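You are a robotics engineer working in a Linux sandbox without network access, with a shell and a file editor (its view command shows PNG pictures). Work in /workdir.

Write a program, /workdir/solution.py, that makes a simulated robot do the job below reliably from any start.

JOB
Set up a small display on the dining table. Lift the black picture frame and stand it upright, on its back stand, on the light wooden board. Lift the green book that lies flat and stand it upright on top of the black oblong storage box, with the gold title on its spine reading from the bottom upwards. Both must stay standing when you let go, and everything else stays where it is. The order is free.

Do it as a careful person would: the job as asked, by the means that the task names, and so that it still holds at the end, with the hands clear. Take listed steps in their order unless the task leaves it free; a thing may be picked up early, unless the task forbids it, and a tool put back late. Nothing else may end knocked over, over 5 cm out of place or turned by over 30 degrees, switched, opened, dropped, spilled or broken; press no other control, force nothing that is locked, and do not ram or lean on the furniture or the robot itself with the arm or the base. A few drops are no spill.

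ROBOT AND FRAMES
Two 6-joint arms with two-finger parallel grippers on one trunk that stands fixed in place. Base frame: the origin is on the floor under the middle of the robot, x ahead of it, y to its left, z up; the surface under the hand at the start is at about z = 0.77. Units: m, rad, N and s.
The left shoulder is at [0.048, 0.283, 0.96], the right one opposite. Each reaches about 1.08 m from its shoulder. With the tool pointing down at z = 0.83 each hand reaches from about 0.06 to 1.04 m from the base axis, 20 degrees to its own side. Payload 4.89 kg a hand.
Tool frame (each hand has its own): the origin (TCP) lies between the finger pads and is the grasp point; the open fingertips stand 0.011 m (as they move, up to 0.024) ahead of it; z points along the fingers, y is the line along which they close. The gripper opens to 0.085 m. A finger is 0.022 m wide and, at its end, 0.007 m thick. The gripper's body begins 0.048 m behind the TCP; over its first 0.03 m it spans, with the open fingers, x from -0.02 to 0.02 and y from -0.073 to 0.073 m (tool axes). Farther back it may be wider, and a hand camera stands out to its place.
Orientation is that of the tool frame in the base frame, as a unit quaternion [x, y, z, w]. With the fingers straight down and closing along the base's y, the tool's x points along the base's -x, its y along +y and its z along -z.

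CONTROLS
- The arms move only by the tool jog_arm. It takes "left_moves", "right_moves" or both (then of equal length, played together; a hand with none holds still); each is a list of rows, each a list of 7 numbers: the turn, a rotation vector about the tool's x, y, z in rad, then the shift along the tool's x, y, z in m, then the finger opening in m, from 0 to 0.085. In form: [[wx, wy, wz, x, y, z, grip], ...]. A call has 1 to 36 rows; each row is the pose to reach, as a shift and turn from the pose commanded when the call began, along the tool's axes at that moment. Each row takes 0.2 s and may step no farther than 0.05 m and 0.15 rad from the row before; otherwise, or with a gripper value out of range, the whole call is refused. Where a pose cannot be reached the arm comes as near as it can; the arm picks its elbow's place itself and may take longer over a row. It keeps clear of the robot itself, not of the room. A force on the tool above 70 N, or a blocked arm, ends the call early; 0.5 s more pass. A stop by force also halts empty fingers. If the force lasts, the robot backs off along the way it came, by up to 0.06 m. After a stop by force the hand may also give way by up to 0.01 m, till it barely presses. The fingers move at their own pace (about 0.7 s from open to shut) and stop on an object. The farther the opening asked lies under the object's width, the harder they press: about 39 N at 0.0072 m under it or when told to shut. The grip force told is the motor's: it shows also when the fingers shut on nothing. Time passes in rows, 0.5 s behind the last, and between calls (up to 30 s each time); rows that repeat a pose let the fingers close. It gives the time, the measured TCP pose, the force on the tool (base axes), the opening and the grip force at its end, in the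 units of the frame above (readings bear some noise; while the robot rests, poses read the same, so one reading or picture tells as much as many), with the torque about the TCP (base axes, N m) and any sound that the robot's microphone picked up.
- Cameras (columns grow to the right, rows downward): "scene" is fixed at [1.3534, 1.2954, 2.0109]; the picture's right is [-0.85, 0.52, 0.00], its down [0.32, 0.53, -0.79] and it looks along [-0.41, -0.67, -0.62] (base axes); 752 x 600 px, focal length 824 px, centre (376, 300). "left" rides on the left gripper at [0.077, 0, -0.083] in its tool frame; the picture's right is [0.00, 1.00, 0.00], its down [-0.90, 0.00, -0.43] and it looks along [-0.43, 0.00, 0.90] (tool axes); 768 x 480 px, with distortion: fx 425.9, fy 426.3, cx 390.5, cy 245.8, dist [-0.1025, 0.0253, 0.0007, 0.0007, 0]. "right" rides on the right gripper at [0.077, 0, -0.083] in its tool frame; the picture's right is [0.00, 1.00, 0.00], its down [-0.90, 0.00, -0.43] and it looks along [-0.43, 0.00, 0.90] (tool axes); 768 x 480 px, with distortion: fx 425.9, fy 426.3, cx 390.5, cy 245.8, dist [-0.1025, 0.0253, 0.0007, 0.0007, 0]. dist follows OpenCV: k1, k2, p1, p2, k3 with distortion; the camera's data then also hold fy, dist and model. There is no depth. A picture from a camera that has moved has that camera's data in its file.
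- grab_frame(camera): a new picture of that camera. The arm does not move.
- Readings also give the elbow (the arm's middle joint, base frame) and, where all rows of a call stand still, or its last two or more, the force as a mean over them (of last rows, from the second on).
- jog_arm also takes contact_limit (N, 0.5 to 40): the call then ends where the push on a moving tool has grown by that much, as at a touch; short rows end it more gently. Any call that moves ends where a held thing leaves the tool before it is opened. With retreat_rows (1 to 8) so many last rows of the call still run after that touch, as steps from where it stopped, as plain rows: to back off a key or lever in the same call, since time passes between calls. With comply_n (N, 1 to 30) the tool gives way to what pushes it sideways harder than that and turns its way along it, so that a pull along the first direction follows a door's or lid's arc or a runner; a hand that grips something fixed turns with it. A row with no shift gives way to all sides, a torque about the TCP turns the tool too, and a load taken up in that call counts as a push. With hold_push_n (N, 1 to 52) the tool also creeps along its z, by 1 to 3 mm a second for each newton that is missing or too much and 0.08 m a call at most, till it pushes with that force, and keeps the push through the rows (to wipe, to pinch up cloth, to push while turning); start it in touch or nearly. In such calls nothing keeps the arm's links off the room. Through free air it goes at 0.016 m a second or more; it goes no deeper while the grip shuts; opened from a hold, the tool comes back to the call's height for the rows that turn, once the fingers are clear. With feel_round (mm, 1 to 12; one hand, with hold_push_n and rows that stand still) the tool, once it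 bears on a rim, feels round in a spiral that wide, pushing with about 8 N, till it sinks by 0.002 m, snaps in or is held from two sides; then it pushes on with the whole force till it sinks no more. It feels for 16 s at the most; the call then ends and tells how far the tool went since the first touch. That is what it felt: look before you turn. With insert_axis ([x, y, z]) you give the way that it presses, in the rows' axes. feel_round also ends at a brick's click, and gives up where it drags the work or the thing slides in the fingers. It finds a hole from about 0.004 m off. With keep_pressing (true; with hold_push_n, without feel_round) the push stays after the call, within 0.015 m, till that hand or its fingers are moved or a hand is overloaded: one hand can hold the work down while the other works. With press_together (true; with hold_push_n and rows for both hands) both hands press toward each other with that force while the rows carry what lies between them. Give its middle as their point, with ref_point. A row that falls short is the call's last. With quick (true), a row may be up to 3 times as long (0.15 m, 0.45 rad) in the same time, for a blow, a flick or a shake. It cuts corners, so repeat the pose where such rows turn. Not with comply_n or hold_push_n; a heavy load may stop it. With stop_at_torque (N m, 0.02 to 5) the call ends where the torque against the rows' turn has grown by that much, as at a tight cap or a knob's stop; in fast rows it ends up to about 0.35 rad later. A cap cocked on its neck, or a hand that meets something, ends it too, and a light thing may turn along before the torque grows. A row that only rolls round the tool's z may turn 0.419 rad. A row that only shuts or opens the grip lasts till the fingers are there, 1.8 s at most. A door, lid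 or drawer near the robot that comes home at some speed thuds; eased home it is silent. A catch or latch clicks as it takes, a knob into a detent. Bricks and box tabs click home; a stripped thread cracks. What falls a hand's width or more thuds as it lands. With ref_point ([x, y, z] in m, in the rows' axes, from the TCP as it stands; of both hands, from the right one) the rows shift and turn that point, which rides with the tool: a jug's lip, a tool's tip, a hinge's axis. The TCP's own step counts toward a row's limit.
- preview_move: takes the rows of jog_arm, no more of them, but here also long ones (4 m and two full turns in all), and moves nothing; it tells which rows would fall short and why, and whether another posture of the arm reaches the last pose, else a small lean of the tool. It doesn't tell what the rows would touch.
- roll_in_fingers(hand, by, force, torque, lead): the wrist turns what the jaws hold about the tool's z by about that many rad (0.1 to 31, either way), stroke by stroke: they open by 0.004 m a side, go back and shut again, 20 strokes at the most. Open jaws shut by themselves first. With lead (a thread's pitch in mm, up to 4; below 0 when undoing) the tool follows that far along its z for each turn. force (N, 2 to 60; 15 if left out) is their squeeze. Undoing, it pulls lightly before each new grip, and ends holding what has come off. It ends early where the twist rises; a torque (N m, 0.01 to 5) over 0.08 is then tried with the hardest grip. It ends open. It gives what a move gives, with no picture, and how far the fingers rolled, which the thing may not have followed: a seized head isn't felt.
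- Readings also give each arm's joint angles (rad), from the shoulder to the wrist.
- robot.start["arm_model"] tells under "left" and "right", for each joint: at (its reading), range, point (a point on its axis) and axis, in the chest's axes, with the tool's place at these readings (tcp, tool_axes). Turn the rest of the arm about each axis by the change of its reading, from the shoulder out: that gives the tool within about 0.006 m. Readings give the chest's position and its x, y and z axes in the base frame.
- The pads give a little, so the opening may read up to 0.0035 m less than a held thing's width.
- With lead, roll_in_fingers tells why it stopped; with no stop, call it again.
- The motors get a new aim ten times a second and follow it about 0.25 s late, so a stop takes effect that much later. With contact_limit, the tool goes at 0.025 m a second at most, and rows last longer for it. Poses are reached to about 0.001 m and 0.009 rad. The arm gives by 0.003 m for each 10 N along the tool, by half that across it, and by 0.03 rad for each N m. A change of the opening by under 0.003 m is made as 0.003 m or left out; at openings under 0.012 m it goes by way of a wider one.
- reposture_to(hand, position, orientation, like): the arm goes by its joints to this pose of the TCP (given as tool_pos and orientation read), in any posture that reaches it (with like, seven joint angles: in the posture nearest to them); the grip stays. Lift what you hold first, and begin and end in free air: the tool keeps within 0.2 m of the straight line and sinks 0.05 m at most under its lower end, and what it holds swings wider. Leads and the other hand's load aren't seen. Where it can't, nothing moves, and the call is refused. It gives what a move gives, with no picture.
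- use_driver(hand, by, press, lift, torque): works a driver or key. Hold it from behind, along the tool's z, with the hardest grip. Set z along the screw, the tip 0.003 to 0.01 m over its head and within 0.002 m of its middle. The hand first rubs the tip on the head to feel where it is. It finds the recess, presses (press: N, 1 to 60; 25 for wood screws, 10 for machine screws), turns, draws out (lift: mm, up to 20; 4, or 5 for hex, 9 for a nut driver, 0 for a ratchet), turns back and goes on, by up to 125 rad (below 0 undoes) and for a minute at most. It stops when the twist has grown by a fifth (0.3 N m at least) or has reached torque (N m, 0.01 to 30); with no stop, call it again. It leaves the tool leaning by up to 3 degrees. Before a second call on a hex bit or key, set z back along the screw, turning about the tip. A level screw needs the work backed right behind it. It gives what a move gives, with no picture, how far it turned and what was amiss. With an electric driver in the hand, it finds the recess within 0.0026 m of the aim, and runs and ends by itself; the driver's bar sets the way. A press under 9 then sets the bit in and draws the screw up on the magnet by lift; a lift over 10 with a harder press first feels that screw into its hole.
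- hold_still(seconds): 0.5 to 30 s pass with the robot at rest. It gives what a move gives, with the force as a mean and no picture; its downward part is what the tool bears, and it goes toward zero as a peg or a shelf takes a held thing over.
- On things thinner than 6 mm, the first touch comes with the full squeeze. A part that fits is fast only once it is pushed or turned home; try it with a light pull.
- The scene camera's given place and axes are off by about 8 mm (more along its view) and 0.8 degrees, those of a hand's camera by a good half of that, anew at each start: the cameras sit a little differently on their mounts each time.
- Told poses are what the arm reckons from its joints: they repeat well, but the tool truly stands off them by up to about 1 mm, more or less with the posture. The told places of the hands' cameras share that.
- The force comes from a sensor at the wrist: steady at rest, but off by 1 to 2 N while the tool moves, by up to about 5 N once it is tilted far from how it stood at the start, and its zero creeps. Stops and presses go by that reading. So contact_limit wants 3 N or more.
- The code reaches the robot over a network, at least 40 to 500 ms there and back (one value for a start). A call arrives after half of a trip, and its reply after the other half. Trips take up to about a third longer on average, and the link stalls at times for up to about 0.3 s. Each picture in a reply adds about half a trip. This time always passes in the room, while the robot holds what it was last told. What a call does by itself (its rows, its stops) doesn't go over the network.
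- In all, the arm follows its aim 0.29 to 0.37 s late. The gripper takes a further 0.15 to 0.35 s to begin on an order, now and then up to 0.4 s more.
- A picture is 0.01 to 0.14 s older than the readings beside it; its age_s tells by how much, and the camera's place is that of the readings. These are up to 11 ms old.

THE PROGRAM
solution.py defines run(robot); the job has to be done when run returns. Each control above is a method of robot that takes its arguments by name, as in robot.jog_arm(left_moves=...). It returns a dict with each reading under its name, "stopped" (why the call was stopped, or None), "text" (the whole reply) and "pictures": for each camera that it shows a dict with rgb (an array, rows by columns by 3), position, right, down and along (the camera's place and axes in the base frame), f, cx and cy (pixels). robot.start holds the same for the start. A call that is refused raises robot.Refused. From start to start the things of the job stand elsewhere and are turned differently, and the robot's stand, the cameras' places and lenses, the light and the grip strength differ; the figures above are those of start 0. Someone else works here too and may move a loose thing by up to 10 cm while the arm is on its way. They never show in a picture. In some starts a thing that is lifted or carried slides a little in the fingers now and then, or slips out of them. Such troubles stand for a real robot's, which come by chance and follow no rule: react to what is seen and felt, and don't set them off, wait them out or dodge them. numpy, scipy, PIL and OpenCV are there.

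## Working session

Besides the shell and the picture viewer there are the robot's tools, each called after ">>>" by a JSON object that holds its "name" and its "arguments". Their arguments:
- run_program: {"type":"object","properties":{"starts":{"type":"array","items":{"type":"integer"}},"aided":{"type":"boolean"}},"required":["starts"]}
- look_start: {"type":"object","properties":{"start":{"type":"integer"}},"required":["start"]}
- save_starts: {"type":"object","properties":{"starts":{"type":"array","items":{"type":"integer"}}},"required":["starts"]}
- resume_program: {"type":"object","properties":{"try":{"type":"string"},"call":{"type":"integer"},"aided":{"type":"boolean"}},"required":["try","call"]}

Start 0 reads:
clock: 0.0
left_tool_pos: [0.504, 0.2454, 1.1946]
left_orientation: [0.001, 1.0, 0.0, 0.0]
left_force: [0.0, 0.0, 0.0]
left_wrist_torque: [0.0, 0.0, 0.0]
left_gripper_width: 0.0851
left_grasp_force: 0.0
left_joint angles: [0.089, -0.073, 0.0, 1.508, 1.436, 1.571, 0.089]
left_elbow: [0.0289, 0.4159, 1.3843]
right_tool_pos: [0.5258, -0.1934, 1.185]
right_orientation: [0.0, 1.0, 0.0, 0.0]
right_force: [0.0, 0.0, 0.0]
right_wrist_torque: [0.0, 0.0, 0.0]
right_gripper_width: 0.0851
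right_grasp_force: 0.1
right_joint angles: [0.19, 0.026, 0.0, 1.438, 1.463, 1.571, 0.19]
right_elbow: [0.069, -0.4111, 1.3851]
chest position: [0.0, -0.0001, 0.96]
chest axes: [[1.0, -0.0004, 0.0], [0.0004, 1.0, 0.0], [0.0, 0.0, 1.0]]
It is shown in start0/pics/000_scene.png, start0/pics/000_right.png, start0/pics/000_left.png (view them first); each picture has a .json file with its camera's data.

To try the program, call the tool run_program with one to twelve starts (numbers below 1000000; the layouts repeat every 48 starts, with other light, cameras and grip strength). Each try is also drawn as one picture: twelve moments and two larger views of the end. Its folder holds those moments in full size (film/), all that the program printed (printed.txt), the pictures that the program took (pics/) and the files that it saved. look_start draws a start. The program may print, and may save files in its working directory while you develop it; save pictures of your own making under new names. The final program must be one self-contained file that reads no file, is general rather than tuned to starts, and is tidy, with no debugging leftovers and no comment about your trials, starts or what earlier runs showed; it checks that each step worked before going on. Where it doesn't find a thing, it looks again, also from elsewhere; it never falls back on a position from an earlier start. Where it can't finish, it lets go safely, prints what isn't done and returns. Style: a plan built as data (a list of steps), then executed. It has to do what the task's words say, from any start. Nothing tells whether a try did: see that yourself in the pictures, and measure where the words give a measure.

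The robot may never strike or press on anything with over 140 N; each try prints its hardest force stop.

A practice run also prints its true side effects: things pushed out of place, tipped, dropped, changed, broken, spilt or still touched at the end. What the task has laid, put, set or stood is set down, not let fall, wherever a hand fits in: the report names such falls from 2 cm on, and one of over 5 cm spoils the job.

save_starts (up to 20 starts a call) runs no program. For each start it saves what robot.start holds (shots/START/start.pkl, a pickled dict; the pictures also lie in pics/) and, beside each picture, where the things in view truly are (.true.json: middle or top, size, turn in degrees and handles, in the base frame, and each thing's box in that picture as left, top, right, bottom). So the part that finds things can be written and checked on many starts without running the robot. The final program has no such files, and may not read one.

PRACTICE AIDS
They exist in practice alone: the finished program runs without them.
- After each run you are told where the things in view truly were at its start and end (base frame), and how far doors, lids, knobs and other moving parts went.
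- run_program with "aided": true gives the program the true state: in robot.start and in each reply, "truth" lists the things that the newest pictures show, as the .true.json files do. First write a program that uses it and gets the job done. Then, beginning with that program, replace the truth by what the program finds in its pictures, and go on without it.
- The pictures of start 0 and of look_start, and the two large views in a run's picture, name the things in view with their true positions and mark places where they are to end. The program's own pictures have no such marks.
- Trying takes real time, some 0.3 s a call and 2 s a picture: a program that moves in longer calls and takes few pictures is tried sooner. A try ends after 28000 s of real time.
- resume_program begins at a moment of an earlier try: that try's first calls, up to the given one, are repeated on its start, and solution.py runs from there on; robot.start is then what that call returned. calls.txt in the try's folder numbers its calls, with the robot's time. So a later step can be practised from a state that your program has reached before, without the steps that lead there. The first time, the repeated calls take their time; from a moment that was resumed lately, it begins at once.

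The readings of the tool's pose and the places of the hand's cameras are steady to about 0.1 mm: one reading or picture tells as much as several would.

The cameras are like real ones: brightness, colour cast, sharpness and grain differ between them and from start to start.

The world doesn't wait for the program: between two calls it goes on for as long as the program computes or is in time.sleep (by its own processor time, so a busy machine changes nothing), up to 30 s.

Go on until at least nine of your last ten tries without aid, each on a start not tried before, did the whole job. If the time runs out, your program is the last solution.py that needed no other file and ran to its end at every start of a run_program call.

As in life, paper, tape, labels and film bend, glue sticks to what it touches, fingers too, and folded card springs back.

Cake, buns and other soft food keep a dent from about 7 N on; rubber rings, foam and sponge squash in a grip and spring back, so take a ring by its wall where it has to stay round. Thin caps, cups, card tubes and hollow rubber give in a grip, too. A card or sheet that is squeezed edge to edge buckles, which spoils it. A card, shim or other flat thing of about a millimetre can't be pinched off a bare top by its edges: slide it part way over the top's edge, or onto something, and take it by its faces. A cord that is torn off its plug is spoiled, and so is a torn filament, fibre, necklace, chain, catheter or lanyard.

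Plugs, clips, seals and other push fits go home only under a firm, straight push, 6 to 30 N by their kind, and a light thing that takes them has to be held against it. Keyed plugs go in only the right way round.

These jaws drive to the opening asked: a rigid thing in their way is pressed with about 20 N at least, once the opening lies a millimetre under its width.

```bash
cd /workdir; ls -laR . | head -50; cat start0/pics/*.json; nproc; free -g; python3 -c "import cv2, scipy, numpy; print(cv2.__version__, scipy.__version__, numpy.__version__)"; pip list 2>/dev/null
```

```text
.:
total 16
drwxr-xr-x  4 agent agent 4096 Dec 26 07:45 .
drwxr-xr-x 22 root  root  4096 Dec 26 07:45 ..
drwxr-xr-x  2 agent agent 4096 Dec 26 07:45 pics
drwxr-xr-x  3 agent agent 4096 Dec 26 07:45 start0

./pics:
total 8
drwxr-xr-x 2 agent agent 4096 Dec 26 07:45 .
drwxr-xr-x 4 agent agent 4096 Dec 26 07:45 ..

./start0:
total 12
drwxr-xr-x 3 agent agent 4096 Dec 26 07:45 .
drwxr-xr-x 4 agent agent 4096 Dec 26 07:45 ..
drwxr-xr-x 2 agent agent 4096 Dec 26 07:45 pics

./start0/pics:
total 1648
drwxr-xr-x 2 agent agent   4096 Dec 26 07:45 .
drwxr-xr-x 3 agent agent   4096 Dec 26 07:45 ..
-rw-r--r-- 1 agent agent    274 Jan  1  1970 000_left.json
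-rw-r--r-- 1 agent agent 418766 Jan  1  1970 000_left.png
-rw-r--r-- 1 agent agent    276 Jan  1  1970 000_right.json
-rw-r--r-- 1 agent agent 552210 Jan  1  1970 000_right.png
-rw-r--r-- 1 agent agent    195 Jan  1  1970 000_scene.json
-rw-r--r-- 1 agent agent 688745 Jan  1  1970 000_scene.png
{"position": [0.4266, 0.2448, 1.2775], "right": [0.0006, 1.0, -0.001], "down": [0.9027, -0.0001, 0.4303], "along": [0.4303, -0.0013, -0.9027], "f": 425.9, "cx": 390.5, "cy": 245.8, "fy": 426.3, "dist": [-0.1025, 0.0253, 0.0007, 0.0007, 0], "model": "radial", "age_s": 0.106}{"position": [0.4496, -0.1928, 1.2679], "right": [0.0003, 1.0, -0.0002], "down": [0.9025, -0.0002, 0.4308], "along": [0.4308, -0.0003, -0.9025], "f": 425.9, "cx": 390.5, "cy": 245.8, "fy": 426.3, "dist": [-0.1025, 0.0253, 0.0007, 0.0007, 0], "model": "radial", "age_s": 0.108}{"position": [1.3534, 1.2954, 2.0109], "right": [-0.8515, 0.5243, 0.0], "down": [0.3235, 0.5253, -0.787], "along": [-0.4127, -0.6701, -0.617], "f": 824.2, "cx": 376.0, "cy": 300.0, "age_s": 0.09}2
               total        used        free      shared  buff/cache   available
Mem:               3           0           3           0           0           3
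Swap:              0           0           0
4.12.0 1.16.1 2.3.5
```

View /workdir/start0/pics/000_scene.png

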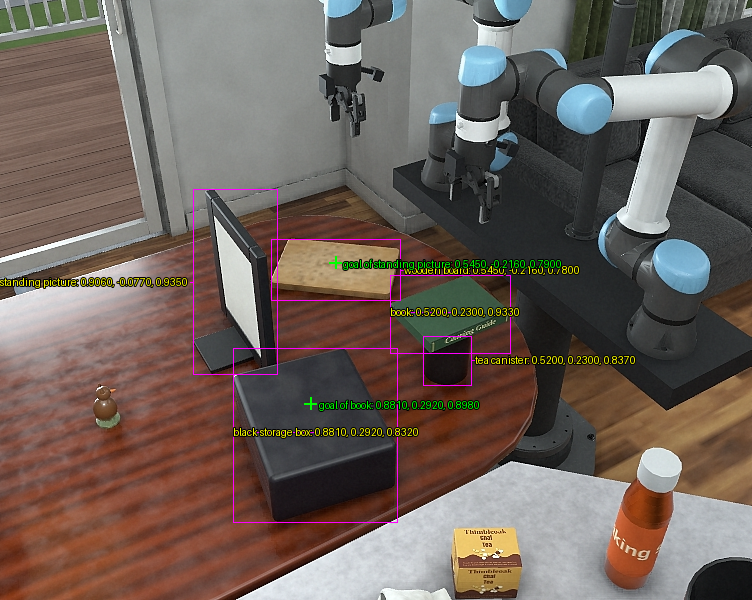

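View /workdir/start0/pics/000_right.png

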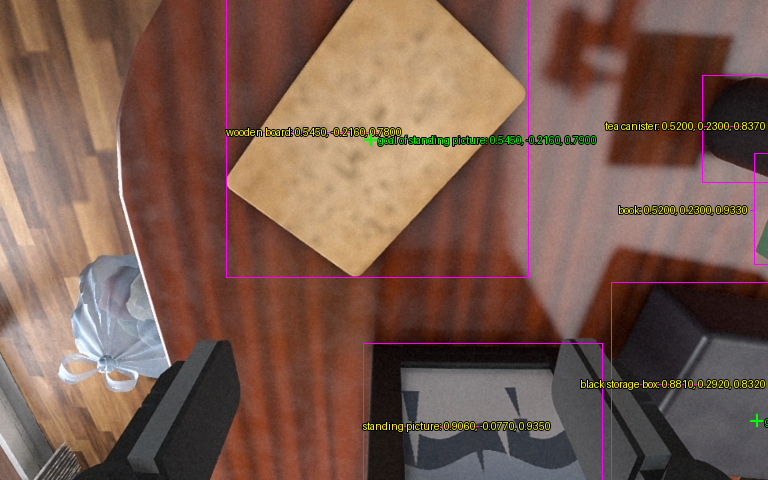

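View /workdir/start0/pics/000_left.png

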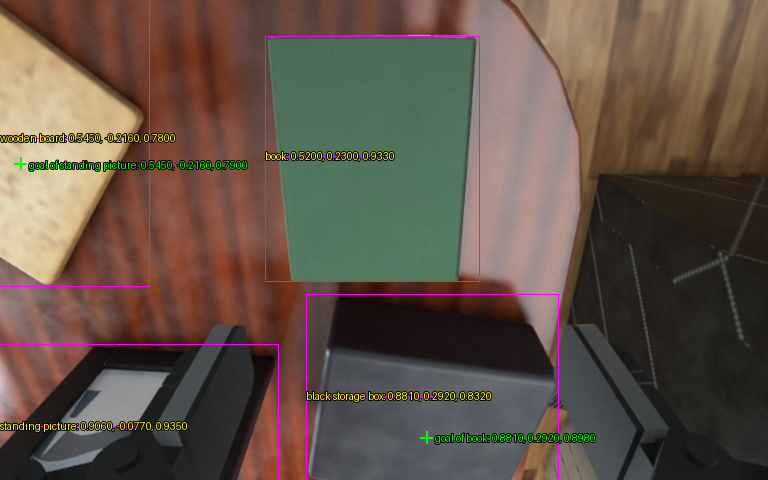

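>>> {"name": "save_starts", "arguments": {"starts": [0,1,2,3,4,5,6,7,8,9,10,11,12,13,14,15,16,17,18,19]}}

```text
shots/0: start.pkl, pics/000_scene.true.json, pics/000_right.true.json, pics/000_left.true.json
shots/1: start.pkl, pics/000_scene.true.json, pics/000_right.true.json, pics/000_left.true.json
shots/2: start.pkl, pics/000_scene.true.json, pics/000_right.true.json, pics/000_left.true.json
shots/3: start.pkl, pics/000_scene.true.json, pics/000_right.true.json, pics/000_left.true.json
shots/4: start.pkl, pics/000_scene.true.json, pics/000_right.true.json, pics/000_left.true.json
shots/5: start.pkl, pics/000_scene.true.json, pics/000_right.true.json, pics/000_left.true.json
shots/6: start.pkl, pics/000_scene.true.json, pics/000_right.true.json, pics/000_left.true.json
shots/7: start.pkl, pics/000_scene.true.json, pics/000_right.true.json, pics/000_left.true.json
shots/8: start.pkl, pics/000_scene.true.json, pics/000_right.true.json, pics/000_left.true.json
shots/9: start.pkl, pics/000_scene.true.json, pics/000_right.true.json, pics/000_left.true.json
shots/10: start.pkl, pics/000_scene.true.json, pics/000_right.true.json, pics/000_left.true.json
shots/11: start.pkl, pics/000_scene.true.json, pics/000_right.true.json, pics/000_left.true.json
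shots/12: start.pkl, pics/000_scene.true.json, pics/000_right.true.json, pics/000_left.true.json
shots/13: start.pkl, pics/000_scene.true.json, pics/000_right.true.json, pics/000_left.true.json
shots/14: start.pkl, pics/000_scene.true.json, pics/000_right.true.json, pics/000_left.true.json
shots/15: start.pkl, pics/000_scene.true.json, pics/000_right.true.json, pics/000_left.true.json
shots/16: start.pkl, pics/000_scene.true.json, pics/000_right.true.json, pics/000_left.true.json
shots/17: start.pkl, pics/000_scene.true.json, pics/000_right.true.json, pics/000_left.true.json
shots/18: start.pkl, pics/000_scene.true.json, pics/000_right.true.json, pics/000_left.true.json
shots/19: start.pkl, pics/000_scene.true.json, pics/000_right.true.json, pics/000_left.true.json
```

```bash
cd /workdir; ls shots/0 shots/0/pics; cat shots/0/pics/000_scene.true.json; echo; python3 -c "
import pickle
s=pickle.load(open('shots/0/start.pkl','rb'))
for k,v in s.items():
    if k=='pictures':
        for c,p in v.items(): print(c,{a:(b if a!='rgb' else b.shape) for a,b in p.items()})
    else: print(k,':',v)
"
```

```text
shots/0:
pics
start.pkl

shots/0/pics:
000_left.json
000_left.png
000_left.true.json
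000_right.json
000_right.png
000_right.true.json
000_scene.json
000_scene.png
000_scene.true.json
{"time_s": 0.0, "things": [{"name": "standing picture", "centre": [0.906, -0.077, 0.935], "size": [0.29, 0.122, 0.33], "yaw": -92.0, "tilt": 0, "foot_top_z": [0.77, 1.1], "box": [193, 189, 277, 374]}, {"name": "board", "top": [0.545, -0.216, 0.79], "size": [0.276, 0.18], "yaw": -40.0}, {"name": "book", "centre": [0.52, 0.23, 0.933], "size": [0.026, 0.15, 0.2], "yaw": -179.0, "tilt": 90, "foot_top_z": [0.92, 0.946], "box": [390, 275, 510, 353]}, {"name": "black storage box", "centre": [0.881, 0.292, 0.832], "size": [0.29, 0.24, 0.125], "yaw": 80.0, "tilt": 0, "foot_top_z": [0.77, 0.895], "box": [233, 348, 397, 522]}, {"name": "tea canister", "centre": [0.52, 0.23, 0.837], "size": [0.1, 0.1, 0.135], "yaw": 180.0, "tilt": 0, "foot_top_z": [0.77, 0.905], "box": [423, 336, 471, 385]}, {"name": "wooden board", "centre": [0.545, -0.216, 0.78], "size": [0.3, 0.2, 0.02], "yaw": -40.0, "tilt": 0, "foot_top_z": [0.77, 0.79], "box": [271, 239, 400, 300]}]}
stopped : None
text : clock: 0.0
left_tool_pos: [0.504, 0.2454, 1.1946]
left_orientation: [0.001, 1.0, 0.0, 0.0]
left_force: [0.0, 0.0, 0.0]
left_wrist_torque: [0.0, 0.0, 0.0]
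left_gripper_width: 0.0851
left_grasp_force: 0.0
left_joint angles: [0.089, -0.073, 0.0, 1.508, 1.436, 1.571, 0.089]
left_elbow: [0.0289, 0.4159, 1.3843]
right_tool_pos: [0.5258, -0.1934, 1.185]
right_orientation: [0.0, 1.0, 0.0, 0.0]
right_force: [0.0, 0.0, 0.0]
right_wrist_torque: [0.0, 0.0, 0.0]
right_gripper_width: 0.0851
right_grasp_force: 0.1
right_joint angles: [0.19, 0.026, 0.0, 1.438, 1.463, 1.571, 0.19]
right_elbow: [0.069, -0.4111, 1.3851]
chest position: [0.0, -0.0001, 0.96]
chest axes: [[1.0, -0.0004, 0.0], [0.0004, 1.0, 0.0], [0.0, 0.0, 1.0]]
clock : 0.0
left_tool_pos : [0.504, 0.2454, 1.1946]
left_orientation : [0.001, 1.0, 0.0, 0.0]
left_force : [0.0, 0.0, 0.0]
left_wrist_torque : [0.0, 0.0, 0.0]
left_gripper_width : 0.0851
left_grasp_force : 0.0
left_joint angles : [0.089, -0.073, 0.0, 1.508, 1.436, 1.571, 0.089]
left_elbow : [0.0289, 0.4159, 1.3843]
right_tool_pos : [0.5258, -0.1934, 1.185]
right_orientation : [0.0, 1.0, 0.0, 0.0]
right_force : [0.0, 0.0, 0.0]
right_wrist_torque : [0.0, 0.0, 0.0]
right_gripper_width : 0.0851
right_grasp_force : 0.1
right_joint angles : [0.19, 0.026, 0.0, 1.438, 1.463, 1.571, 0.19]
right_elbow : [0.069, -0.4111, 1.3851]
chest position : [0.0, -0.0001, 0.96]
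chest axes : [[1.0, -0.0004, 0.0], [0.0004, 1.0, 0.0], [0.0, 0.0, 1.0]]
scene {'position': array([1.3534, 1.2954, 2.0109]), 'right': array([-0.8515,  0.5243,  0.    ]), 'down': array([ 0.3235,  0.5253, -0.787 ]), 'along': array([-0.4127, -0.6701, -0.617 ]), 'f': 824.2, 'cx': 376.0, 'cy': 300.0, 'age_s': 0.09, 'rgb': (600, 752, 3)}
right {'position': array([ 0.4496, -0.1928,  1.2679]), 'right': array([ 3.e-04,  1.e+00, -2.e-04]), 'down': array([ 9.025e-01, -2.000e-04,  4.308e-01]), 'along': array([ 4.308e-01, -3.000e-04, -9.025e-01]), 'f': 425.9, 'cx': 390.5, 'cy': 245.8, 'fy': 426.3, 'dist': array([-0.1025,  0.0253,  0.0007,  0.0007,  0.    ]), 'model': 'radial', 'age_s': 0.108, 'rgb': (480, 768, 3)}
left {'position': array([0.4266, 0.2448, 1.2775]), 'right': array([ 6.e-04,  1.e+00, -1.e-03]), 'down': array([ 9.027e-01, -1.000e-04,  4.303e-01]), 'along': array([ 0.4303, -0.0013, -0.9027]), 'f': 425.9, 'cx': 390.5, 'cy': 245.8, 'fy': 426.3, 'dist': array([-0.1025,  0.0253,  0.0007,  0.0007,  0.    ]), 'model': 'radial', 'age_s': 0.106, 'rgb': (480, 768, 3)}
arm_model : {'left': {'at': [0.08901, -0.07278, 0.0, 1.50866, 1.43571, 1.57062, 0.08849], 'range': [[-2.96706, 2.96706], [-1.65806, 1.95477], [0.0, 0.0], [0.03491, 2.86234], [-1.15192, 4.76475], [-2.96706, 2.96706], [-3.05433, 3.05433]], 'point': [[0.06, 0.42, 0.0], [0.0477, 0.2825, 0.0], [0.0477, 0.2825, 0.0], [0.0286, 0.4158, 0.4239], [0.4155, 0.3812, 0.4766], [0.4042, 0.2547, 0.4766], [0.5038, 0.2458, 0.3766]], 'axis': [[0.0, 0.0, -1.0], [0.0889, 0.996, 0.0], [0.0, 0.0, 0.0], [0.0889, 0.996, 0.0], [-0.0889, -0.996, 0.0], [0.996, -0.0889, -0.0002], [0.0002, 0.0001, 1.0]], 'slides': [False, False, False, False, False, False, False], 'tcp': [0.5037, 0.2458, 0.2346], 'tool_axes': [[-1.0, 0.0006, 0.0002], [0.0006, 1.0,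 -0.0001], [-0.0002, -0.0001, -1.0]]}, 'right': {'at': [0.19094, 0.02548, 0.0, 1.43745, 1.46311, 1.5701, 0.19042], 'range': [[-2.96706, 2.96706], [-1.65806, 1.95477], [0.0, 0.0], [0.03491, 2.86234], [-1.15192, 4.76475], [-2.96706, 2.96706], [-3.05433, 3.05433]], 'point': [[0.06, -0.42, 0.0], [0.0338, -0.2845, 0.0], [0.0338, -0.2845, 0.0], [0.0693, -0.4111, 0.4249], [0.452, -0.3371, 0.4671], [0.4279, -0.2124, 0.4671], [0.5261, -0.1934, 0.3671]], 'axis': [[0.0, 0.0, 1.0], [-0.1897, 0.9818, 0.0], [0.0, 0.0, 0.0], [-0.1897, 0.9818, 0.0], [0.1897, -0.9818, 0.0], [-0.9818, -0.1897, -0.0001], [0.0, 0.0006, -1.0]], 'slides': [False, False, False, False, False, False, False], 'tcp': [0.5261, -0.1933, 0.225], 'tool_axes': [[-1.0, -0.0004, 0.0], [-0.0004, 1.0, 0.0006], [0.0, 0.0006, -1.0]]}}
```

>>> {"name": "save_starts", "arguments": {"starts": [20,21,22,23,24,25,26,27,28,29,30,31,32,33,34,35]}}

```text
shots/20: start.pkl, pics/000_scene.true.json, pics/000_right.true.json, pics/000_left.true.json
shots/21: start.pkl, pics/000_scene.true.json, pics/000_right.true.json, pics/000_left.true.json
shots/22: start.pkl, pics/000_scene.true.json, pics/000_right.true.json, pics/000_left.true.json
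shots/23: start.pkl, pics/000_scene.true.json, pics/000_right.true.json, pics/000_left.true.json
shots/24: start.pkl, pics/000_scene.true.json, pics/000_right.true.json, pics/000_left.true.json
shots/25: start.pkl, pics/000_scene.true.json, pics/000_right.true.json, pics/000_left.true.json
shots/26: start.pkl, pics/000_scene.true.json, pics/000_right.true.json, pics/000_left.true.json
shots/27: start.pkl, pics/000_scene.true.json, pics/000_right.true.json, pics/000_left.true.json
shots/28: start.pkl, pics/000_scene.true.json, pics/000_right.true.json, pics/000_left.true.json
shots/29: start.pkl, pics/000_scene.true.json, pics/000_right.true.json, pics/000_left.true.json
shots/30: start.pkl, pics/000_scene.true.json, pics/000_right.true.json, pics/000_left.true.json
shots/31: start.pkl, pics/000_scene.true.json, pics/000_right.true.json, pics/000_left.true.json
shots/32: start.pkl, pics/000_scene.true.json, pics/000_right.true.json, pics/000_left.true.json
shots/33: start.pkl, pics/000_scene.true.json, pics/000_right.true.json, pics/000_left.true.json
shots/34: start.pkl, pics/000_scene.true.json, pics/000_right.true.json, pics/000_left.true.json
shots/35: start.pkl, pics/000_scene.true.json, pics/000_right.true.json, pics/000_left.true.json
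```

```bash
cd /workdir; mkdir -p dev; cat > dev/summ.py <<'E'
import json,glob,pickle,numpy as np
from PIL import Image
ids=sorted(int(p.split('/')[1]) for p in glob.glob('shots/*'))
for i in ids:
    T={}
    for c in ['scene','left','right']:
        for t in json.load(open(f'shots/{i}/pics/000_{c}.true.json'))['things']: T[t['name']]=t
    s=pickle.load(open(f'shots/{i}/start.pkl','rb'))
    print(i, s['left_tool_pos'],s['right_tool_pos'],s['chest position'],s['pictures']['scene']['position'])
    for n,t in T.items():
        if n!='board': print('    ',n,t.get('centre'),t['size'],t['yaw'],t.get('tilt'),t.get('foot_top_z'))
for k in range(0,len(ids),6):
    W=Image.new('RGB',(752*3,600*2))
    for j,i in enumerate(ids[k:k+6]):
        W.paste(Image.open(f'shots/{i}/pics/000_scene.png'),(752*(j%3),600*(j//3)))
    W.save(f'dev/sheet{k//6}.png')
E
python3 dev/summ.py
```

```text
0 [0.504, 0.2454, 1.1946] [0.5258, -0.1934, 1.185] [0.0, -0.0001, 0.96] [1.3534 1.2954 2.0109]
     standing picture [0.906, -0.077, 0.935] [0.29, 0.122, 0.33] -92.0 0 [0.77, 1.1]
     book [0.52, 0.23, 0.933] [0.026, 0.15, 0.2] -179.0 90 [0.92, 0.946]
     black storage box [0.881, 0.292, 0.832] [0.29, 0.24, 0.125] 80.0 0 [0.77, 0.895]
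     tea canister [0.52, 0.23, 0.837] [0.1, 0.1, 0.135] 180.0 0 [0.77, 0.905]
     wooden board [0.545, -0.216, 0.78] [0.3, 0.2, 0.02] -40.0 0 [0.77, 0.79]
1 [0.5253, 0.1949, 1.1619] [0.5117, -0.2286, 1.1877] [-0.0, -0.0002, 0.9601] [ 1.4922 -0.0739  1.581 ]
     standing picture [0.815, -0.211, 0.935] [0.29, 0.122, 0.33] 64.0 0 [0.77, 1.1]
     book [0.52, 0.13, 0.933] [0.026, 0.15, 0.2] -179.0 90 [0.92, 0.946]
     black storage box [0.9, 0.209, 0.832] [0.29, 0.24, 0.125] 145.0 0 [0.77, 0.895]
     tea canister [0.52, 0.13, 0.837] [0.1, 0.1, 0.135] 180.0 0 [0.77, 0.905]
     wooden board [0.472, -0.153, 0.78] [0.3, 0.2, 0.02] 0.0 0 [0.77, 0.79]
2 [0.5817, 0.2296, 1.1159] [0.5093, -0.2337, 1.1443] [0.0001, 0.0, 0.96] [ 1.2563 -0.1111  1.7897]
     standing picture [0.903, -0.165, 0.935] [0.29, 0.122, 0.33] -72.0 0 [0.77, 1.1]
     book [0.47, 0.13, 0.933] [0.026, 0.15, 0.2] -179.0 90 [0.92, 0.946]
     black storage box [0.831, 0.177, 0.832] [0.29, 0.24, 0.125] -169.0 0 [0.77, 0.895]
     tea canister [0.47, 0.13, 0.837] [0.1, 0.1, 0.135] 180.0 0 [0.77, 0.905]
     wooden board [0.618, -0.37, 0.78] [0.3, 0.2, 0.02] -105.0 0 [0.77, 0.79]
3 [0.5248, 0.1973, 1.1879] [0.5041, -0.2448, 1.1564] [-0.0001, -0.0002, 0.9602] [1.3845 0.7412 1.8185]
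     standing picture [0.929, -0.293, 0.935] [0.29, 0.122, 0.33] -163.0 0 [0.77, 1.1]
     book [0.57, 0.18, 0.933] [0.026, 0.15, 0.2] -179.0 90 [0.92, 0.946]
     black storage box [0.837, 0.2, 0.832] [0.29, 0.24, 0.125] -57.0 0 [0.77, 0.895]
     tea canister [0.57, 0.18, 0.837] [0.1, 0.1, 0.135] 180.0 0 [0.77, 0.905]
     wooden board [0.57, -0.135, 0.78] [0.3, 0.2, 0.02] -1.0 0 [0.77, 0.79]
4 [0.5222, 0.202, 1.1327] [0.532, -0.1765, 1.1509] [-0.0, -0.0001, 0.9602] [1.3046 0.696  1.4903]
     standing picture [0.999, -0.147, 0.935] [0.29, 0.122, 0.33] 150.0 0 [0.77, 1.1]
     book [0.52, 0.13, 0.933] [0.026, 0.15, 0.2] -179.0 90 [0.92, 0.946]
     black storage box [0.919, 0.251, 0.832] [0.29, 0.24, 0.125] -138.0 0 [0.77, 0.895]
     tea canister [0.52, 0.13, 0.837] [0.1, 0.1, 0.135] -180.0 0 [0.77, 0.905]
     wooden board [0.524, -0.25, 0.78] [0.3, 0.2, 0.02] -144.0 0 [0.77, 0.79]
5 [0.5685, 0.2267, 1.171] [0.5651, -0.3481, 1.1146] [-0.0, -0.0001, 0.9601] [ 1.4225 -0.0565  1.6606]
     standing picture [0.77, -0.437, 0.935] [0.29, 0.122, 0.33] -83.0 0 [0.77, 1.1]
     book [0.52, 0.18, 0.933] [0.026, 0.15, 0.2] -179.0 90 [0.92, 0.946]
     black storage box [0.803, 0.229, 0.832] [0.29, 0.24, 0.125] 107.0 0 [0.77, 0.895]
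     tea canister [0.52, 0.18, 0.837] [0.1, 0.1, 0.135] 180.0 0 [0.77, 0.905]
     wooden board [0.458, -0.156, 0.78] [0.3, 0.2, 0.02] 163.0 0 [0.77, 0.79]
6 [0.5484, 0.2852, 1.1451] [0.4567, -0.1274, 1.1779] [-0.0001, -0.0, 0.9599] [ 0.9014 -0.5859  1.5894]
     standing picture [0.819, -0.09, 0.935] [0.29, 0.122, 0.33] 125.0 0 [0.77, 1.1]
     book [0.52, 0.18, 0.933] [0.026, 0.15, 0.2] -179.0 90 [0.92, 0.946]
     black storage box [0.77, 0.316, 0.832] [0.29, 0.24, 0.125] -57.0 0 [0.77, 0.895]
     tea canister [0.52, 0.18, 0.837] [0.1, 0.1, 0.135] -180.0 0 [0.77, 0.905]
     wooden board [0.416, -0.085, 0.78] [0.3, 0.2, 0.02] 27.0 0 [0.77, 0.79]
7 [0.4886, 0.2748, 1.1451] [0.3916, -0.6023, 1.0968] [-0.0001, -0.0, 0.96] [1.082  0.5069 1.8445]
     standing picture [0.926, -0.146, 0.935] [0.29, 0.122, 0.33] -77.0 0 [0.77, 1.1]
     book [0.57, 0.18, 0.933] [0.026, 0.15, 0.2] -179.0 90 [0.92, 0.946]
     black storage box [0.891, 0.275, 0.832] [0.29, 0.24, 0.125] -109.0 0 [0.77, 0.895]
     tea canister [0.57, 0.18, 0.837] [0.1, 0.1, 0.135] 180.0 0 [0.77, 0.905]
8 [0.6545, 0.2535, 1.097] [0.5202, -0.2081, 1.1265] [0.0, 0.0, 0.96] [ 1.2358 -0.0641  1.7031]
     standing picture [0.933, -0.123, 0.935] [0.29, 0.122, 0.33] -70.0 0 [0.77, 1.1]
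     book [0.52, 0.18, 0.933] [0.026, 0.15, 0.2] -179.0 90 [0.92, 0.946]
     black storage box [0.844, 0.252, 0.832] [0.29, 0.24, 0.125] -179.0 0 [0.77, 0.895]
     tea canister [0.52, 0.18, 0.837] [0.1, 0.1, 0.135] 180.0 0 [0.77, 0.905]
     wooden board [0.625, -0.118, 0.78] [0.3, 0.2, 0.02] 135.0 0 [0.77, 0.79]
9 [0.5305, 0.1803, 1.1786] [0.5241, -0.1991, 1.1607] [-0.0002, 0.0, 0.96] [0.6517 0.8186 1.4936]
     standing picture [0.834, -0.224, 0.935] [0.29, 0.122, 0.33] 55.0 0 [0.77, 1.1]
     book [0.47, 0.13, 0.933] [0.026, 0.15, 0.2] -179.0 90 [0.92, 0.946]
     black storage box [0.746, 0.263, 0.832] [0.29, 0.24, 0.125] -84.0 0 [0.77, 0.895]
     tea canister [0.47, 0.13, 0.837] [0.1, 0.1, 0.135] 180.0 0 [0.77, 0.905]
     wooden board [0.501, -0.222, 0.78] [0.3, 0.2, 0.02] 3.0 0 [0.77, 0.79]
10 [0.5265, 0.1927, 1.1567] [0.5888, -0.3163, 1.1804] [0.0001, 0.0, 0.9598] [0.8622 0.7348 1.6971]
     standing picture [1.054, -0.232, 0.935] [0.29, 0.122, 0.33] 51.0 0 [0.77, 1.1]
     book [0.52, 0.18, 0.933] [0.026, 0.15, 0.2] -179.0 90 [0.92, 0.946]
     black storage box [0.88, 0.35, 0.832] [0.29, 0.24, 0.125] 176.0 0 [0.77, 0.895]
     tea canister [0.52, 0.18, 0.837] [0.1, 0.1, 0.135] 180.0 0 [0.77, 0.905]
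     wooden board [0.639, -0.334, 0.78] [0.3, 0.2, 0.02] -33.0 0 [0.77, 0.79]
11 [0.6491, 0.2836, 1.1073] [0.5619, -0.3369, 1.1395] [-0.0, 0.0001, 0.9599] [ 1.8704 -0.1439  1.7266]
     standing picture [0.979, -0.262, 0.935] [0.29, 0.122, 0.33] 66.0 0 [0.77, 1.1]
     book [0.52, 0.18, 0.933] [0.026, 0.15, 0.2] -179.0 90 [0.92, 0.946]
     black storage box [0.78, 0.294, 0.832] [0.29, 0.24, 0.125] -32.0 0 [0.77, 0.895]
     tea canister [0.52, 0.18, 0.837] [0.1, 0.1, 0.135] 180.0 0 [0.77, 0.905]
     wooden board [0.548, -0.354, 0.78] [0.3, 0.2, 0.02] -125.0 0 [0.77, 0.79]
12 [0.5414, 0.3732, 1.1381] [0.4673, -0.0811, 1.1902] [0.0, 0.0001, 0.9599] [ 0.7865 -0.5638  1.676 ]
     standing picture [0.752, -0.083, 0.935] [0.29, 0.122, 0.33] -137.0 0 [0.77, 1.1]
     book [0.47, 0.23, 0.933] [0.026, 0.15, 0.2] -179.0 90 [0.92, 0.946]
     black storage box [0.801, 0.381, 0.832] [0.29, 0.24, 0.125] -22.0 0 [0.77, 0.895]
     tea canister [0.47, 0.23, 0.837] [0.1, 0.1, 0.135] 180.0 0 [0.77, 0.905]
     wooden board [0.402, -0.11, 0.78] [0.3, 0.2, 0.02] 167.0 0 [0.77, 0.79]
13 [0.5214, 0.2066, 1.1584] [0.6005, -0.2973, 1.133] [0.0, -0.0, 0.96] [1.2863 0.0165 1.7223]
     standing picture [0.777, -0.137, 0.935] [0.29, 0.122, 0.33] 91.0 0 [0.77, 1.1]
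     book [0.52, 0.13, 0.933] [0.026, 0.15, 0.2] -179.0 90 [0.92, 0.946]
     black storage box [0.813, 0.212, 0.832] [0.29, 0.24, 0.125] -140.0 0 [0.77, 0.895]
     tea canister [0.52, 0.13, 0.837] [0.1, 0.1, 0.135] 180.0 0 [0.77, 0.905]
     wooden board [0.51, -0.198, 0.78] [0.3, 0.2, 0.02] -38.0 0 [0.77, 0.79]
14 [0.5203, 0.2088, 1.1918] [0.5153, -0.2214, 1.1738] [0.0001, 0.0001, 0.9601] [ 1.1729 -0.6288  1.6001]
     standing picture [0.985, -0.15, 0.935] [0.29, 0.122, 0.33] -126.0 0 [0.77, 1.1]
     book [0.52, 0.23, 0.933] [0.026, 0.15, 0.2] -179.0 90 [0.92, 0.946]
     black storage box [0.811, 0.3, 0.832] [0.29, 0.24, 0.125] -55.0 0 [0.77, 0.895]
     tea canister [0.52, 0.23, 0.837] [0.1, 0.1, 0.135] 180.0 0 [0.77, 0.905]
     wooden board [0.53, -0.265, 0.78] [0.3, 0.2, 0.02] -163.0 0 [0.77, 0.79]
15 [0.553, 0.2251, 1.1015] [0.5449, -0.3151, 1.1831] [0.0001, -0.0001, 0.9603] [ 1.1109 -0.5839  1.6647]
     standing picture [0.684, -0.196, 0.935] [0.29, 0.122, 0.33] -93.0 0 [0.77, 1.1]
     book [0.52, 0.13, 0.933] [0.026, 0.15, 0.2] -179.0 90 [0.92, 0.946]
     black storage box [0.892, 0.175, 0.832] [0.29, 0.24, 0.125] 89.0 0 [0.77, 0.895]
     tea canister [0.52, 0.13, 0.837] [0.1, 0.1, 0.135] 180.0 0 [0.77, 0.905]
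     wooden board [0.481, -0.275, 0.78] [0.3, 0.2, 0.02] 90.0 0 [0.77, 0.79]
16 [0.5721, 0.157, 1.1126] [0.5694, -0.3269, 1.1122] [-0.0, 0.0001, 0.96] [1.5352 0.2441 1.7253]
     standing picture [1.086, -0.209, 0.935] [0.29, 0.122, 0.33] -6.0 0 [0.77, 1.1]
     book [0.52, 0.18, 0.933] [0.026, 0.15, 0.2] -179.0 90 [0.92, 0.946]
     black storage box [0.799, 0.321, 0.832] [0.29, 0.24, 0.125] 113.0 0 [0.77, 0.895]
     tea canister [0.52, 0.18, 0.837] [0.1, 0.1, 0.135] 180.0 0 [0.77, 0.905]
     wooden board [0.555, -0.363, 0.78] [0.3, 0.2, 0.02] 51.0 0 [0.77, 0.79]
17 [0.5273, 0.1895, 1.1837] [0.3893, -0.6131, 1.09] [-0.0003, -0.0, 0.96] [1.0246 0.8668 2.0454]
     standing picture [1.075, -0.388, 0.935] [0.29, 0.122, 0.33] -135.0 0 [0.77, 1.1]
     book [0.57, 0.18, 0.933] [0.026, 0.15, 0.2] -179.0 90 [0.92, 0.946]
     black storage box [0.879, 0.294, 0.832] [0.29, 0.24, 0.125] 154.0 0 [0.77, 0.895]
     tea canister [0.57, 0.18, 0.837] [0.1, 0.1, 0.135] -180.0 0 [0.77, 0.905]
18 [0.539, 0.3203, 1.1519] [0.3937, -0.601, 1.1291] [0.0002, -0.0001, 0.9601] [ 1.0003 -0.9018  1.6491]
     standing picture [1.057, -0.3, 0.935] [0.29, 0.122, 0.33] -166.0 0 [0.77, 1.1]
     book [0.52, 0.18, 0.933] [0.026, 0.15, 0.2] -179.0 90 [0.92, 0.946]
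     black storage box [0.835, 0.328, 0.832] [0.29, 0.24, 0.125] -174.0 0 [0.77, 0.895]
     tea canister [0.52, 0.18, 0.837] [0.1, 0.1, 0.135] -180.0 0 [0.77, 0.905]
19 [0.6087, 0.3053, 1.1341] [0.5091, -0.2345, 1.1549] [-0.0, 0.0001, 0.96] [ 1.0734 -0.4955  1.746 ]
     standing picture [0.845, -0.14, 0.935] [0.29, 0.122, 0.33] -116.0 0 [0.77, 1.1]
     book [0.52, 0.18, 0.933] [0.026, 0.15, 0.2] -179.0 90 [0.92, 0.946]
     black storage box [0.789, 0.211, 0.832] [0.29, 0.24, 0.125] -154.0 0 [0.77, 0.895]
     tea canister [0.52, 0.18, 0.837] [0.1, 0.1, 0.135] 180.0 0 [0.77, 0.905]
     wooden board [0.52, -0.277, 0.78] [0.3, 0.2, 0.02] -121.0 0 [0.77, 0.79]
20 [0.5852, 0.1984, 1.0877] [0.3889, -0.6149, 1.1071] [-0.0002, -0.0001, 0.9601] [ 1.3295 -0.058   1.8838]
     standing picture [0.885, -0.344, 0.935] [0.29, 0.122, 0.33] -87.0 0 [0.77, 1.1]
     book [0.57, 0.18, 0.933] [0.026, 0.15, 0.2] -179.0 90 [0.92, 0.946]
     black storage box [0.912, 0.253, 0.832] [0.29, 0.24, 0.125] -72.0 0 [0.77, 0.895]
     tea canister [0.57, 0.18, 0.837] [0.1, 0.1, 0.135] 180.0 0 [0.77, 0.905]
     wooden board [0.46, -0.083, 0.78] [0.3, 0.2, 0.02] 163.0 0 [0.77, 0.79]
21 [0.451, 0.1465, 1.1932] [0.5105, -0.2307, 1.1874] [0.0001, 0.0001, 0.96] [ 0.6994 -0.9367  1.4569]
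     standing picture [0.933, -0.316, 0.935] [0.29, 0.122, 0.33] 102.0 0 [0.77, 1.1]
     book [0.52, 0.18, 0.933] [0.026, 0.15, 0.2] -179.0 90 [0.92, 0.946]
     black storage box [0.86, 0.074, 0.832] [0.29, 0.24, 0.125] 180.0 0 [0.77, 0.895]
     tea canister [0.52, 0.18, 0.837] [0.1, 0.1, 0.135] 180.0 0 [0.77, 0.905]
     wooden board [0.544, -0.25, 0.78] [0.3, 0.2, 0.02] 136.0 0 [0.77, 0.79]
22 [0.5326, 0.1743, 1.1601] [0.5294, -0.1855, 1.1678] [-0.0, 0.0002, 0.9601] [1.3195 0.5273 1.6081]
     standing picture [0.913, -0.298, 0.935] [0.29, 0.122, 0.33] 32.0 0 [0.77, 1.1]
     book [0.52, 0.18, 0.933] [0.026, 0.15, 0.2] -179.0 90 [0.92, 0.946]
     black storage box [0.926, 0.195, 0.832] [0.29, 0.24, 0.125] 42.0 0 [0.77, 0.895]
     tea canister [0.52, 0.18, 0.837] [0.1, 0.1, 0.135] 180.0 0 [0.77, 0.905]
     wooden board [0.501, -0.094, 0.78] [0.3, 0.2, 0.02] -24.0 0 [0.77, 0.79]
23 [0.5871, 0.3085, 1.174] [0.5865, -0.2331, 1.1635] [-0.0, 0.0002, 0.96] [ 1.6755 -0.0583  1.9749]
     standing picture [0.749, -0.362, 0.935] [0.29, 0.122, 0.33] -75.0 0 [0.77, 1.1]
     book [0.47, 0.23, 0.933] [0.026, 0.15, 0.2] -179.0 90 [0.92, 0.946]
     black storage box [0.85, 0.377, 0.832] [0.29, 0.24, 0.125] 101.0 0 [0.77, 0.895]
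     tea canister [0.47, 0.23, 0.837] [0.1, 0.1, 0.135] 180.0 0 [0.77, 0.905]
24 [0.6232, 0.3662, 1.1155] [0.5349, -0.168, 1.1108] [-0.0, 0.0, 0.9602] [ 1.6819 -0.0877  1.99  ]
     standing picture [1.047, -0.061, 0.935] [0.29, 0.122, 0.33] -80.0 0 [0.77, 1.1]
     book [0.52, 0.23, 0.933] [0.026, 0.15, 0.2] -179.0 90 [0.92, 0.946]
     black storage box [0.856, 0.31, 0.832] [0.29, 0.24, 0.125] -47.0 0 [0.77, 0.895]
     tea canister [0.52, 0.23, 0.837] [0.1, 0.1, 0.135] 180.0 0 [0.77, 0.905]
     wooden board [0.575, -0.337, 0.78] [0.3, 0.2, 0.02] 99.0 0 [0.77, 0.79]
25 [0.565, 0.1968, 1.1604] [0.5153, -0.2188, 1.164] [0.0001, 0.0002, 0.9598] [ 0.7999 -0.7922  1.7964]
     standing picture [0.765, -0.471, 0.935] [0.29, 0.122, 0.33] -161.0 0 [0.77, 1.1]
     book [0.47, 0.13, 0.933] [0.026, 0.15, 0.2] -179.0 90 [0.92, 0.946]
     black storage box [0.851, 0.234, 0.832] [0.29, 0.24, 0.125] 16.0 0 [0.77, 0.895]
     tea canister [0.47, 0.13, 0.837] [0.1, 0.1, 0.135] 180.0 0 [0.77, 0.905]
     wooden board [0.484, -0.173, 0.78] [0.3, 0.2, 0.02] 44.0 0 [0.77, 0.79]
26 [0.5201, 0.2094, 1.1577] [0.518, -0.215, 1.1641] [0.0001, 0.0002, 0.9601] [ 1.216  -0.4769  1.9017]
     standing picture [0.773, -0.429, 0.935] [0.29, 0.122, 0.33] -151.0 0 [0.77, 1.1]
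     book [0.57, 0.18, 0.933] [0.026, 0.15, 0.2] -179.0 90 [0.92, 0.946]
     black storage box [0.966, 0.295, 0.832] [0.29, 0.24, 0.125] -54.0 0 [0.77, 0.895]
     tea canister [0.57, 0.18, 0.837] [0.1, 0.1, 0.135] 180.0 0 [0.77, 0.905]
     wooden board [0.521, -0.086, 0.78] [0.3, 0.2, 0.02] 76.0 0 [0.77, 0.79]
27 [0.4795, 0.2906, 1.1723] [0.5931, -0.2383, 1.132] [-0.0001, 0.0001, 0.9601] [1.2934 0.5019 1.6663]
     standing picture [0.929, -0.136, 0.935] [0.29, 0.122, 0.33] -12.0 0 [0.77, 1.1]
     book [0.52, 0.23, 0.933] [0.026, 0.15, 0.2] -179.0 90 [0.92, 0.946]
     black storage box [0.886, 0.316, 0.832] [0.29, 0.24, 0.125] -14.0 0 [0.77, 0.895]
     tea canister [0.52, 0.23, 0.837] [0.1, 0.1, 0.135] 180.0 0 [0.77, 0.905]
     wooden board [0.444, -0.237, 0.78] [0.3, 0.2, 0.02] -90.0 0 [0.77, 0.79]
28 [0.5342, 0.1712, 1.1748] [0.4835, -0.2838, 1.1884] [-0.0001, 0.0, 0.96] [1.2227 0.0071 1.8045]
     standing picture [0.81, -0.383, 0.935] [0.29, 0.122, 0.33] -114.0 0 [0.77, 1.1]
     book [0.47, 0.13, 0.933] [0.026, 0.15, 0.2] -179.0 90 [0.92, 0.946]
     black storage box [0.802, 0.19, 0.832] [0.29, 0.24, 0.125] 74.0 0 [0.77, 0.895]
     tea canister [0.47, 0.13, 0.837] [0.1, 0.1, 0.135] 180.0 0 [0.77, 0.905]
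     wooden board [0.461, -0.206, 0.78] [0.3, 0.2, 0.02] -110.0 0 [0.77, 0.79]
29 [0.5232, 0.2005, 1.1944] [0.6217, -0.3324, 1.1178] [-0.0, 0.0001, 0.9601] [1.0694 0.4824 1.8608]
     standing picture [0.797, -0.348, 0.935] [0.29, 0.122, 0.33] -83.0 0 [0.77, 1.1]
     book [0.52, 0.18, 0.933] [0.026, 0.15, 0.2] -179.0 90 [0.92, 0.946]
     black storage box [0.866, 0.31, 0.832] [0.29, 0.24, 0.125] -156.0 0 [0.77, 0.895]
     wooden board [0.492, -0.369, 0.78] [0.3, 0.2, 0.02] 176.0 0 [0.77, 0.79]
     tea canister [0.52, 0.18, 0.837] [0.1, 0.1, 0.135] 180.0 0 [0.77, 0.905]
30 [0.5055, 0.2418, 1.1598] [0.5168, -0.2172, 1.1384] [0.0, 0.0001, 0.9601] [ 1.4744 -0.2262  1.5229]
     standing picture [0.767, -0.294, 0.935] [0.29, 0.122, 0.33] -37.0 0 [0.77, 1.1]
     book [0.52, 0.23, 0.933] [0.026, 0.15, 0.2] -179.0 90 [0.92, 0.946]
     black storage box [0.834, 0.402, 0.832] [0.29, 0.24, 0.125] 177.0 0 [0.77, 0.895]
     tea canister [0.52, 0.23, 0.837] [0.1, 0.1, 0.135] 180.0 0 [0.77, 0.905]
     wooden board [0.402, -0.109, 0.78] [0.3, 0.2, 0.02] -161.0 0 [0.77, 0.79]
31 [0.5263, 0.1935, 1.1072] [0.5836, -0.3535, 1.1482] [0.0, 0.0001, 0.96] [ 0.8785 -0.9125  1.5177]
     standing picture [0.903, -0.375, 0.935] [0.29, 0.122, 0.33] -145.0 0 [0.77, 1.1]
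     book [0.52, 0.18, 0.933] [0.026, 0.15, 0.2] -179.0 90 [0.92, 0.946]
     black storage box [0.833, 0.263, 0.832] [0.29, 0.24, 0.125] 20.0 0 [0.77, 0.895]
     tea canister [0.52, 0.18, 0.837] [0.1, 0.1, 0.135] -180.0 0 [0.77, 0.905]
     wooden board [0.482, -0.339, 0.78] [0.3, 0.2, 0.02] 97.0 0 [0.77, 0.79]
32 [0.6452, 0.2793, 1.1134] [0.5857, -0.2858, 1.1496] [0.0, 0.0, 0.96] [ 1.0986 -0.4829  1.8231]
     standing picture [0.755, -0.113, 0.935] [0.29, 0.122, 0.33] 166.0 0 [0.77, 1.1]
     book [0.52, 0.13, 0.933] [0.026, 0.15, 0.2] -179.0 90 [0.92, 0.946]
     black storage box [0.805, 0.233, 0.832] [0.29, 0.24, 0.125] 76.0 0 [0.77, 0.895]
     tea canister [0.52, 0.13, 0.837] [0.1, 0.1, 0.135] 180.0 0 [0.77, 0.905]
     wooden board [0.603, -0.408, 0.78] [0.3, 0.2, 0.02] -34.0 0 [0.77, 0.79]
33 [0.5226, 0.2029, 1.1231] [0.5214, -0.2055, 1.1342] [0.0001, 0.0001, 0.9598] [1.1652 0.5539 1.6877]
     standing picture [0.839, -0.253, 0.935] [0.29, 0.122, 0.33] -94.0 0 [0.77, 1.1]
     book [0.57, 0.23, 0.933] [0.026, 0.15, 0.2] -179.0 90 [0.92, 0.946]
     black storage box [0.828, 0.278, 0.832] [0.29, 0.24, 0.125] 150.0 0 [0.77, 0.895]
     tea canister [0.57, 0.23, 0.837] [0.1, 0.1, 0.135] 180.0 0 [0.77, 0.905]
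     wooden board [0.547, -0.209, 0.78] [0.3, 0.2, 0.02] 106.0 0 [0.77, 0.79]
34 [0.5244, 0.1986, 1.0923] [0.6491, -0.4052, 1.1251] [-0.0001, -0.0, 0.96] [1.8259 0.5769 2.1893]
     standing picture [0.855, -0.34, 0.935] [0.29, 0.122, 0.33] 88.0 0 [0.77, 1.1]
     book [0.52, 0.18, 0.933] [0.026, 0.15, 0.2] -179.0 90 [0.92, 0.946]
     black storage box [0.851, 0.237, 0.832] [0.29, 0.24, 0.125] -114.0 0 [0.77, 0.895]
     tea canister [0.52, 0.18, 0.837] [0.1, 0.1, 0.135] 180.0 0 [0.77, 0.905]
     wooden board [0.56, -0.309, 0.78] [0.3, 0.2, 0.02] 54.0 0 [0.77, 0.79]
35 [0.5577, 0.2604, 1.1293] [0.5168, -0.2169, 1.1869] [-0.0, -0.0001, 0.9601] [ 0.647  -0.6702  2.0624]
     standing picture [0.9, -0.076, 0.935] [0.29, 0.122, 0.33] 113.0 0 [0.77, 1.1]
     book [0.52, 0.18, 0.933] [0.026, 0.15, 0.2] -179.0 90 [0.92, 0.946]
     black storage box [0.83, 0.261, 0.832] [0.29, 0.24, 0.125] -6.0 0 [0.77, 0.895]
     tea canister [0.52, 0.18, 0.837] [0.1, 0.1, 0.135] 180.0 0 [0.77, 0.905]
     wooden board [0.442, -0.13, 0.78] [0.3, 0.2, 0.02] 168.0 0 [0.77, 0.79]
```

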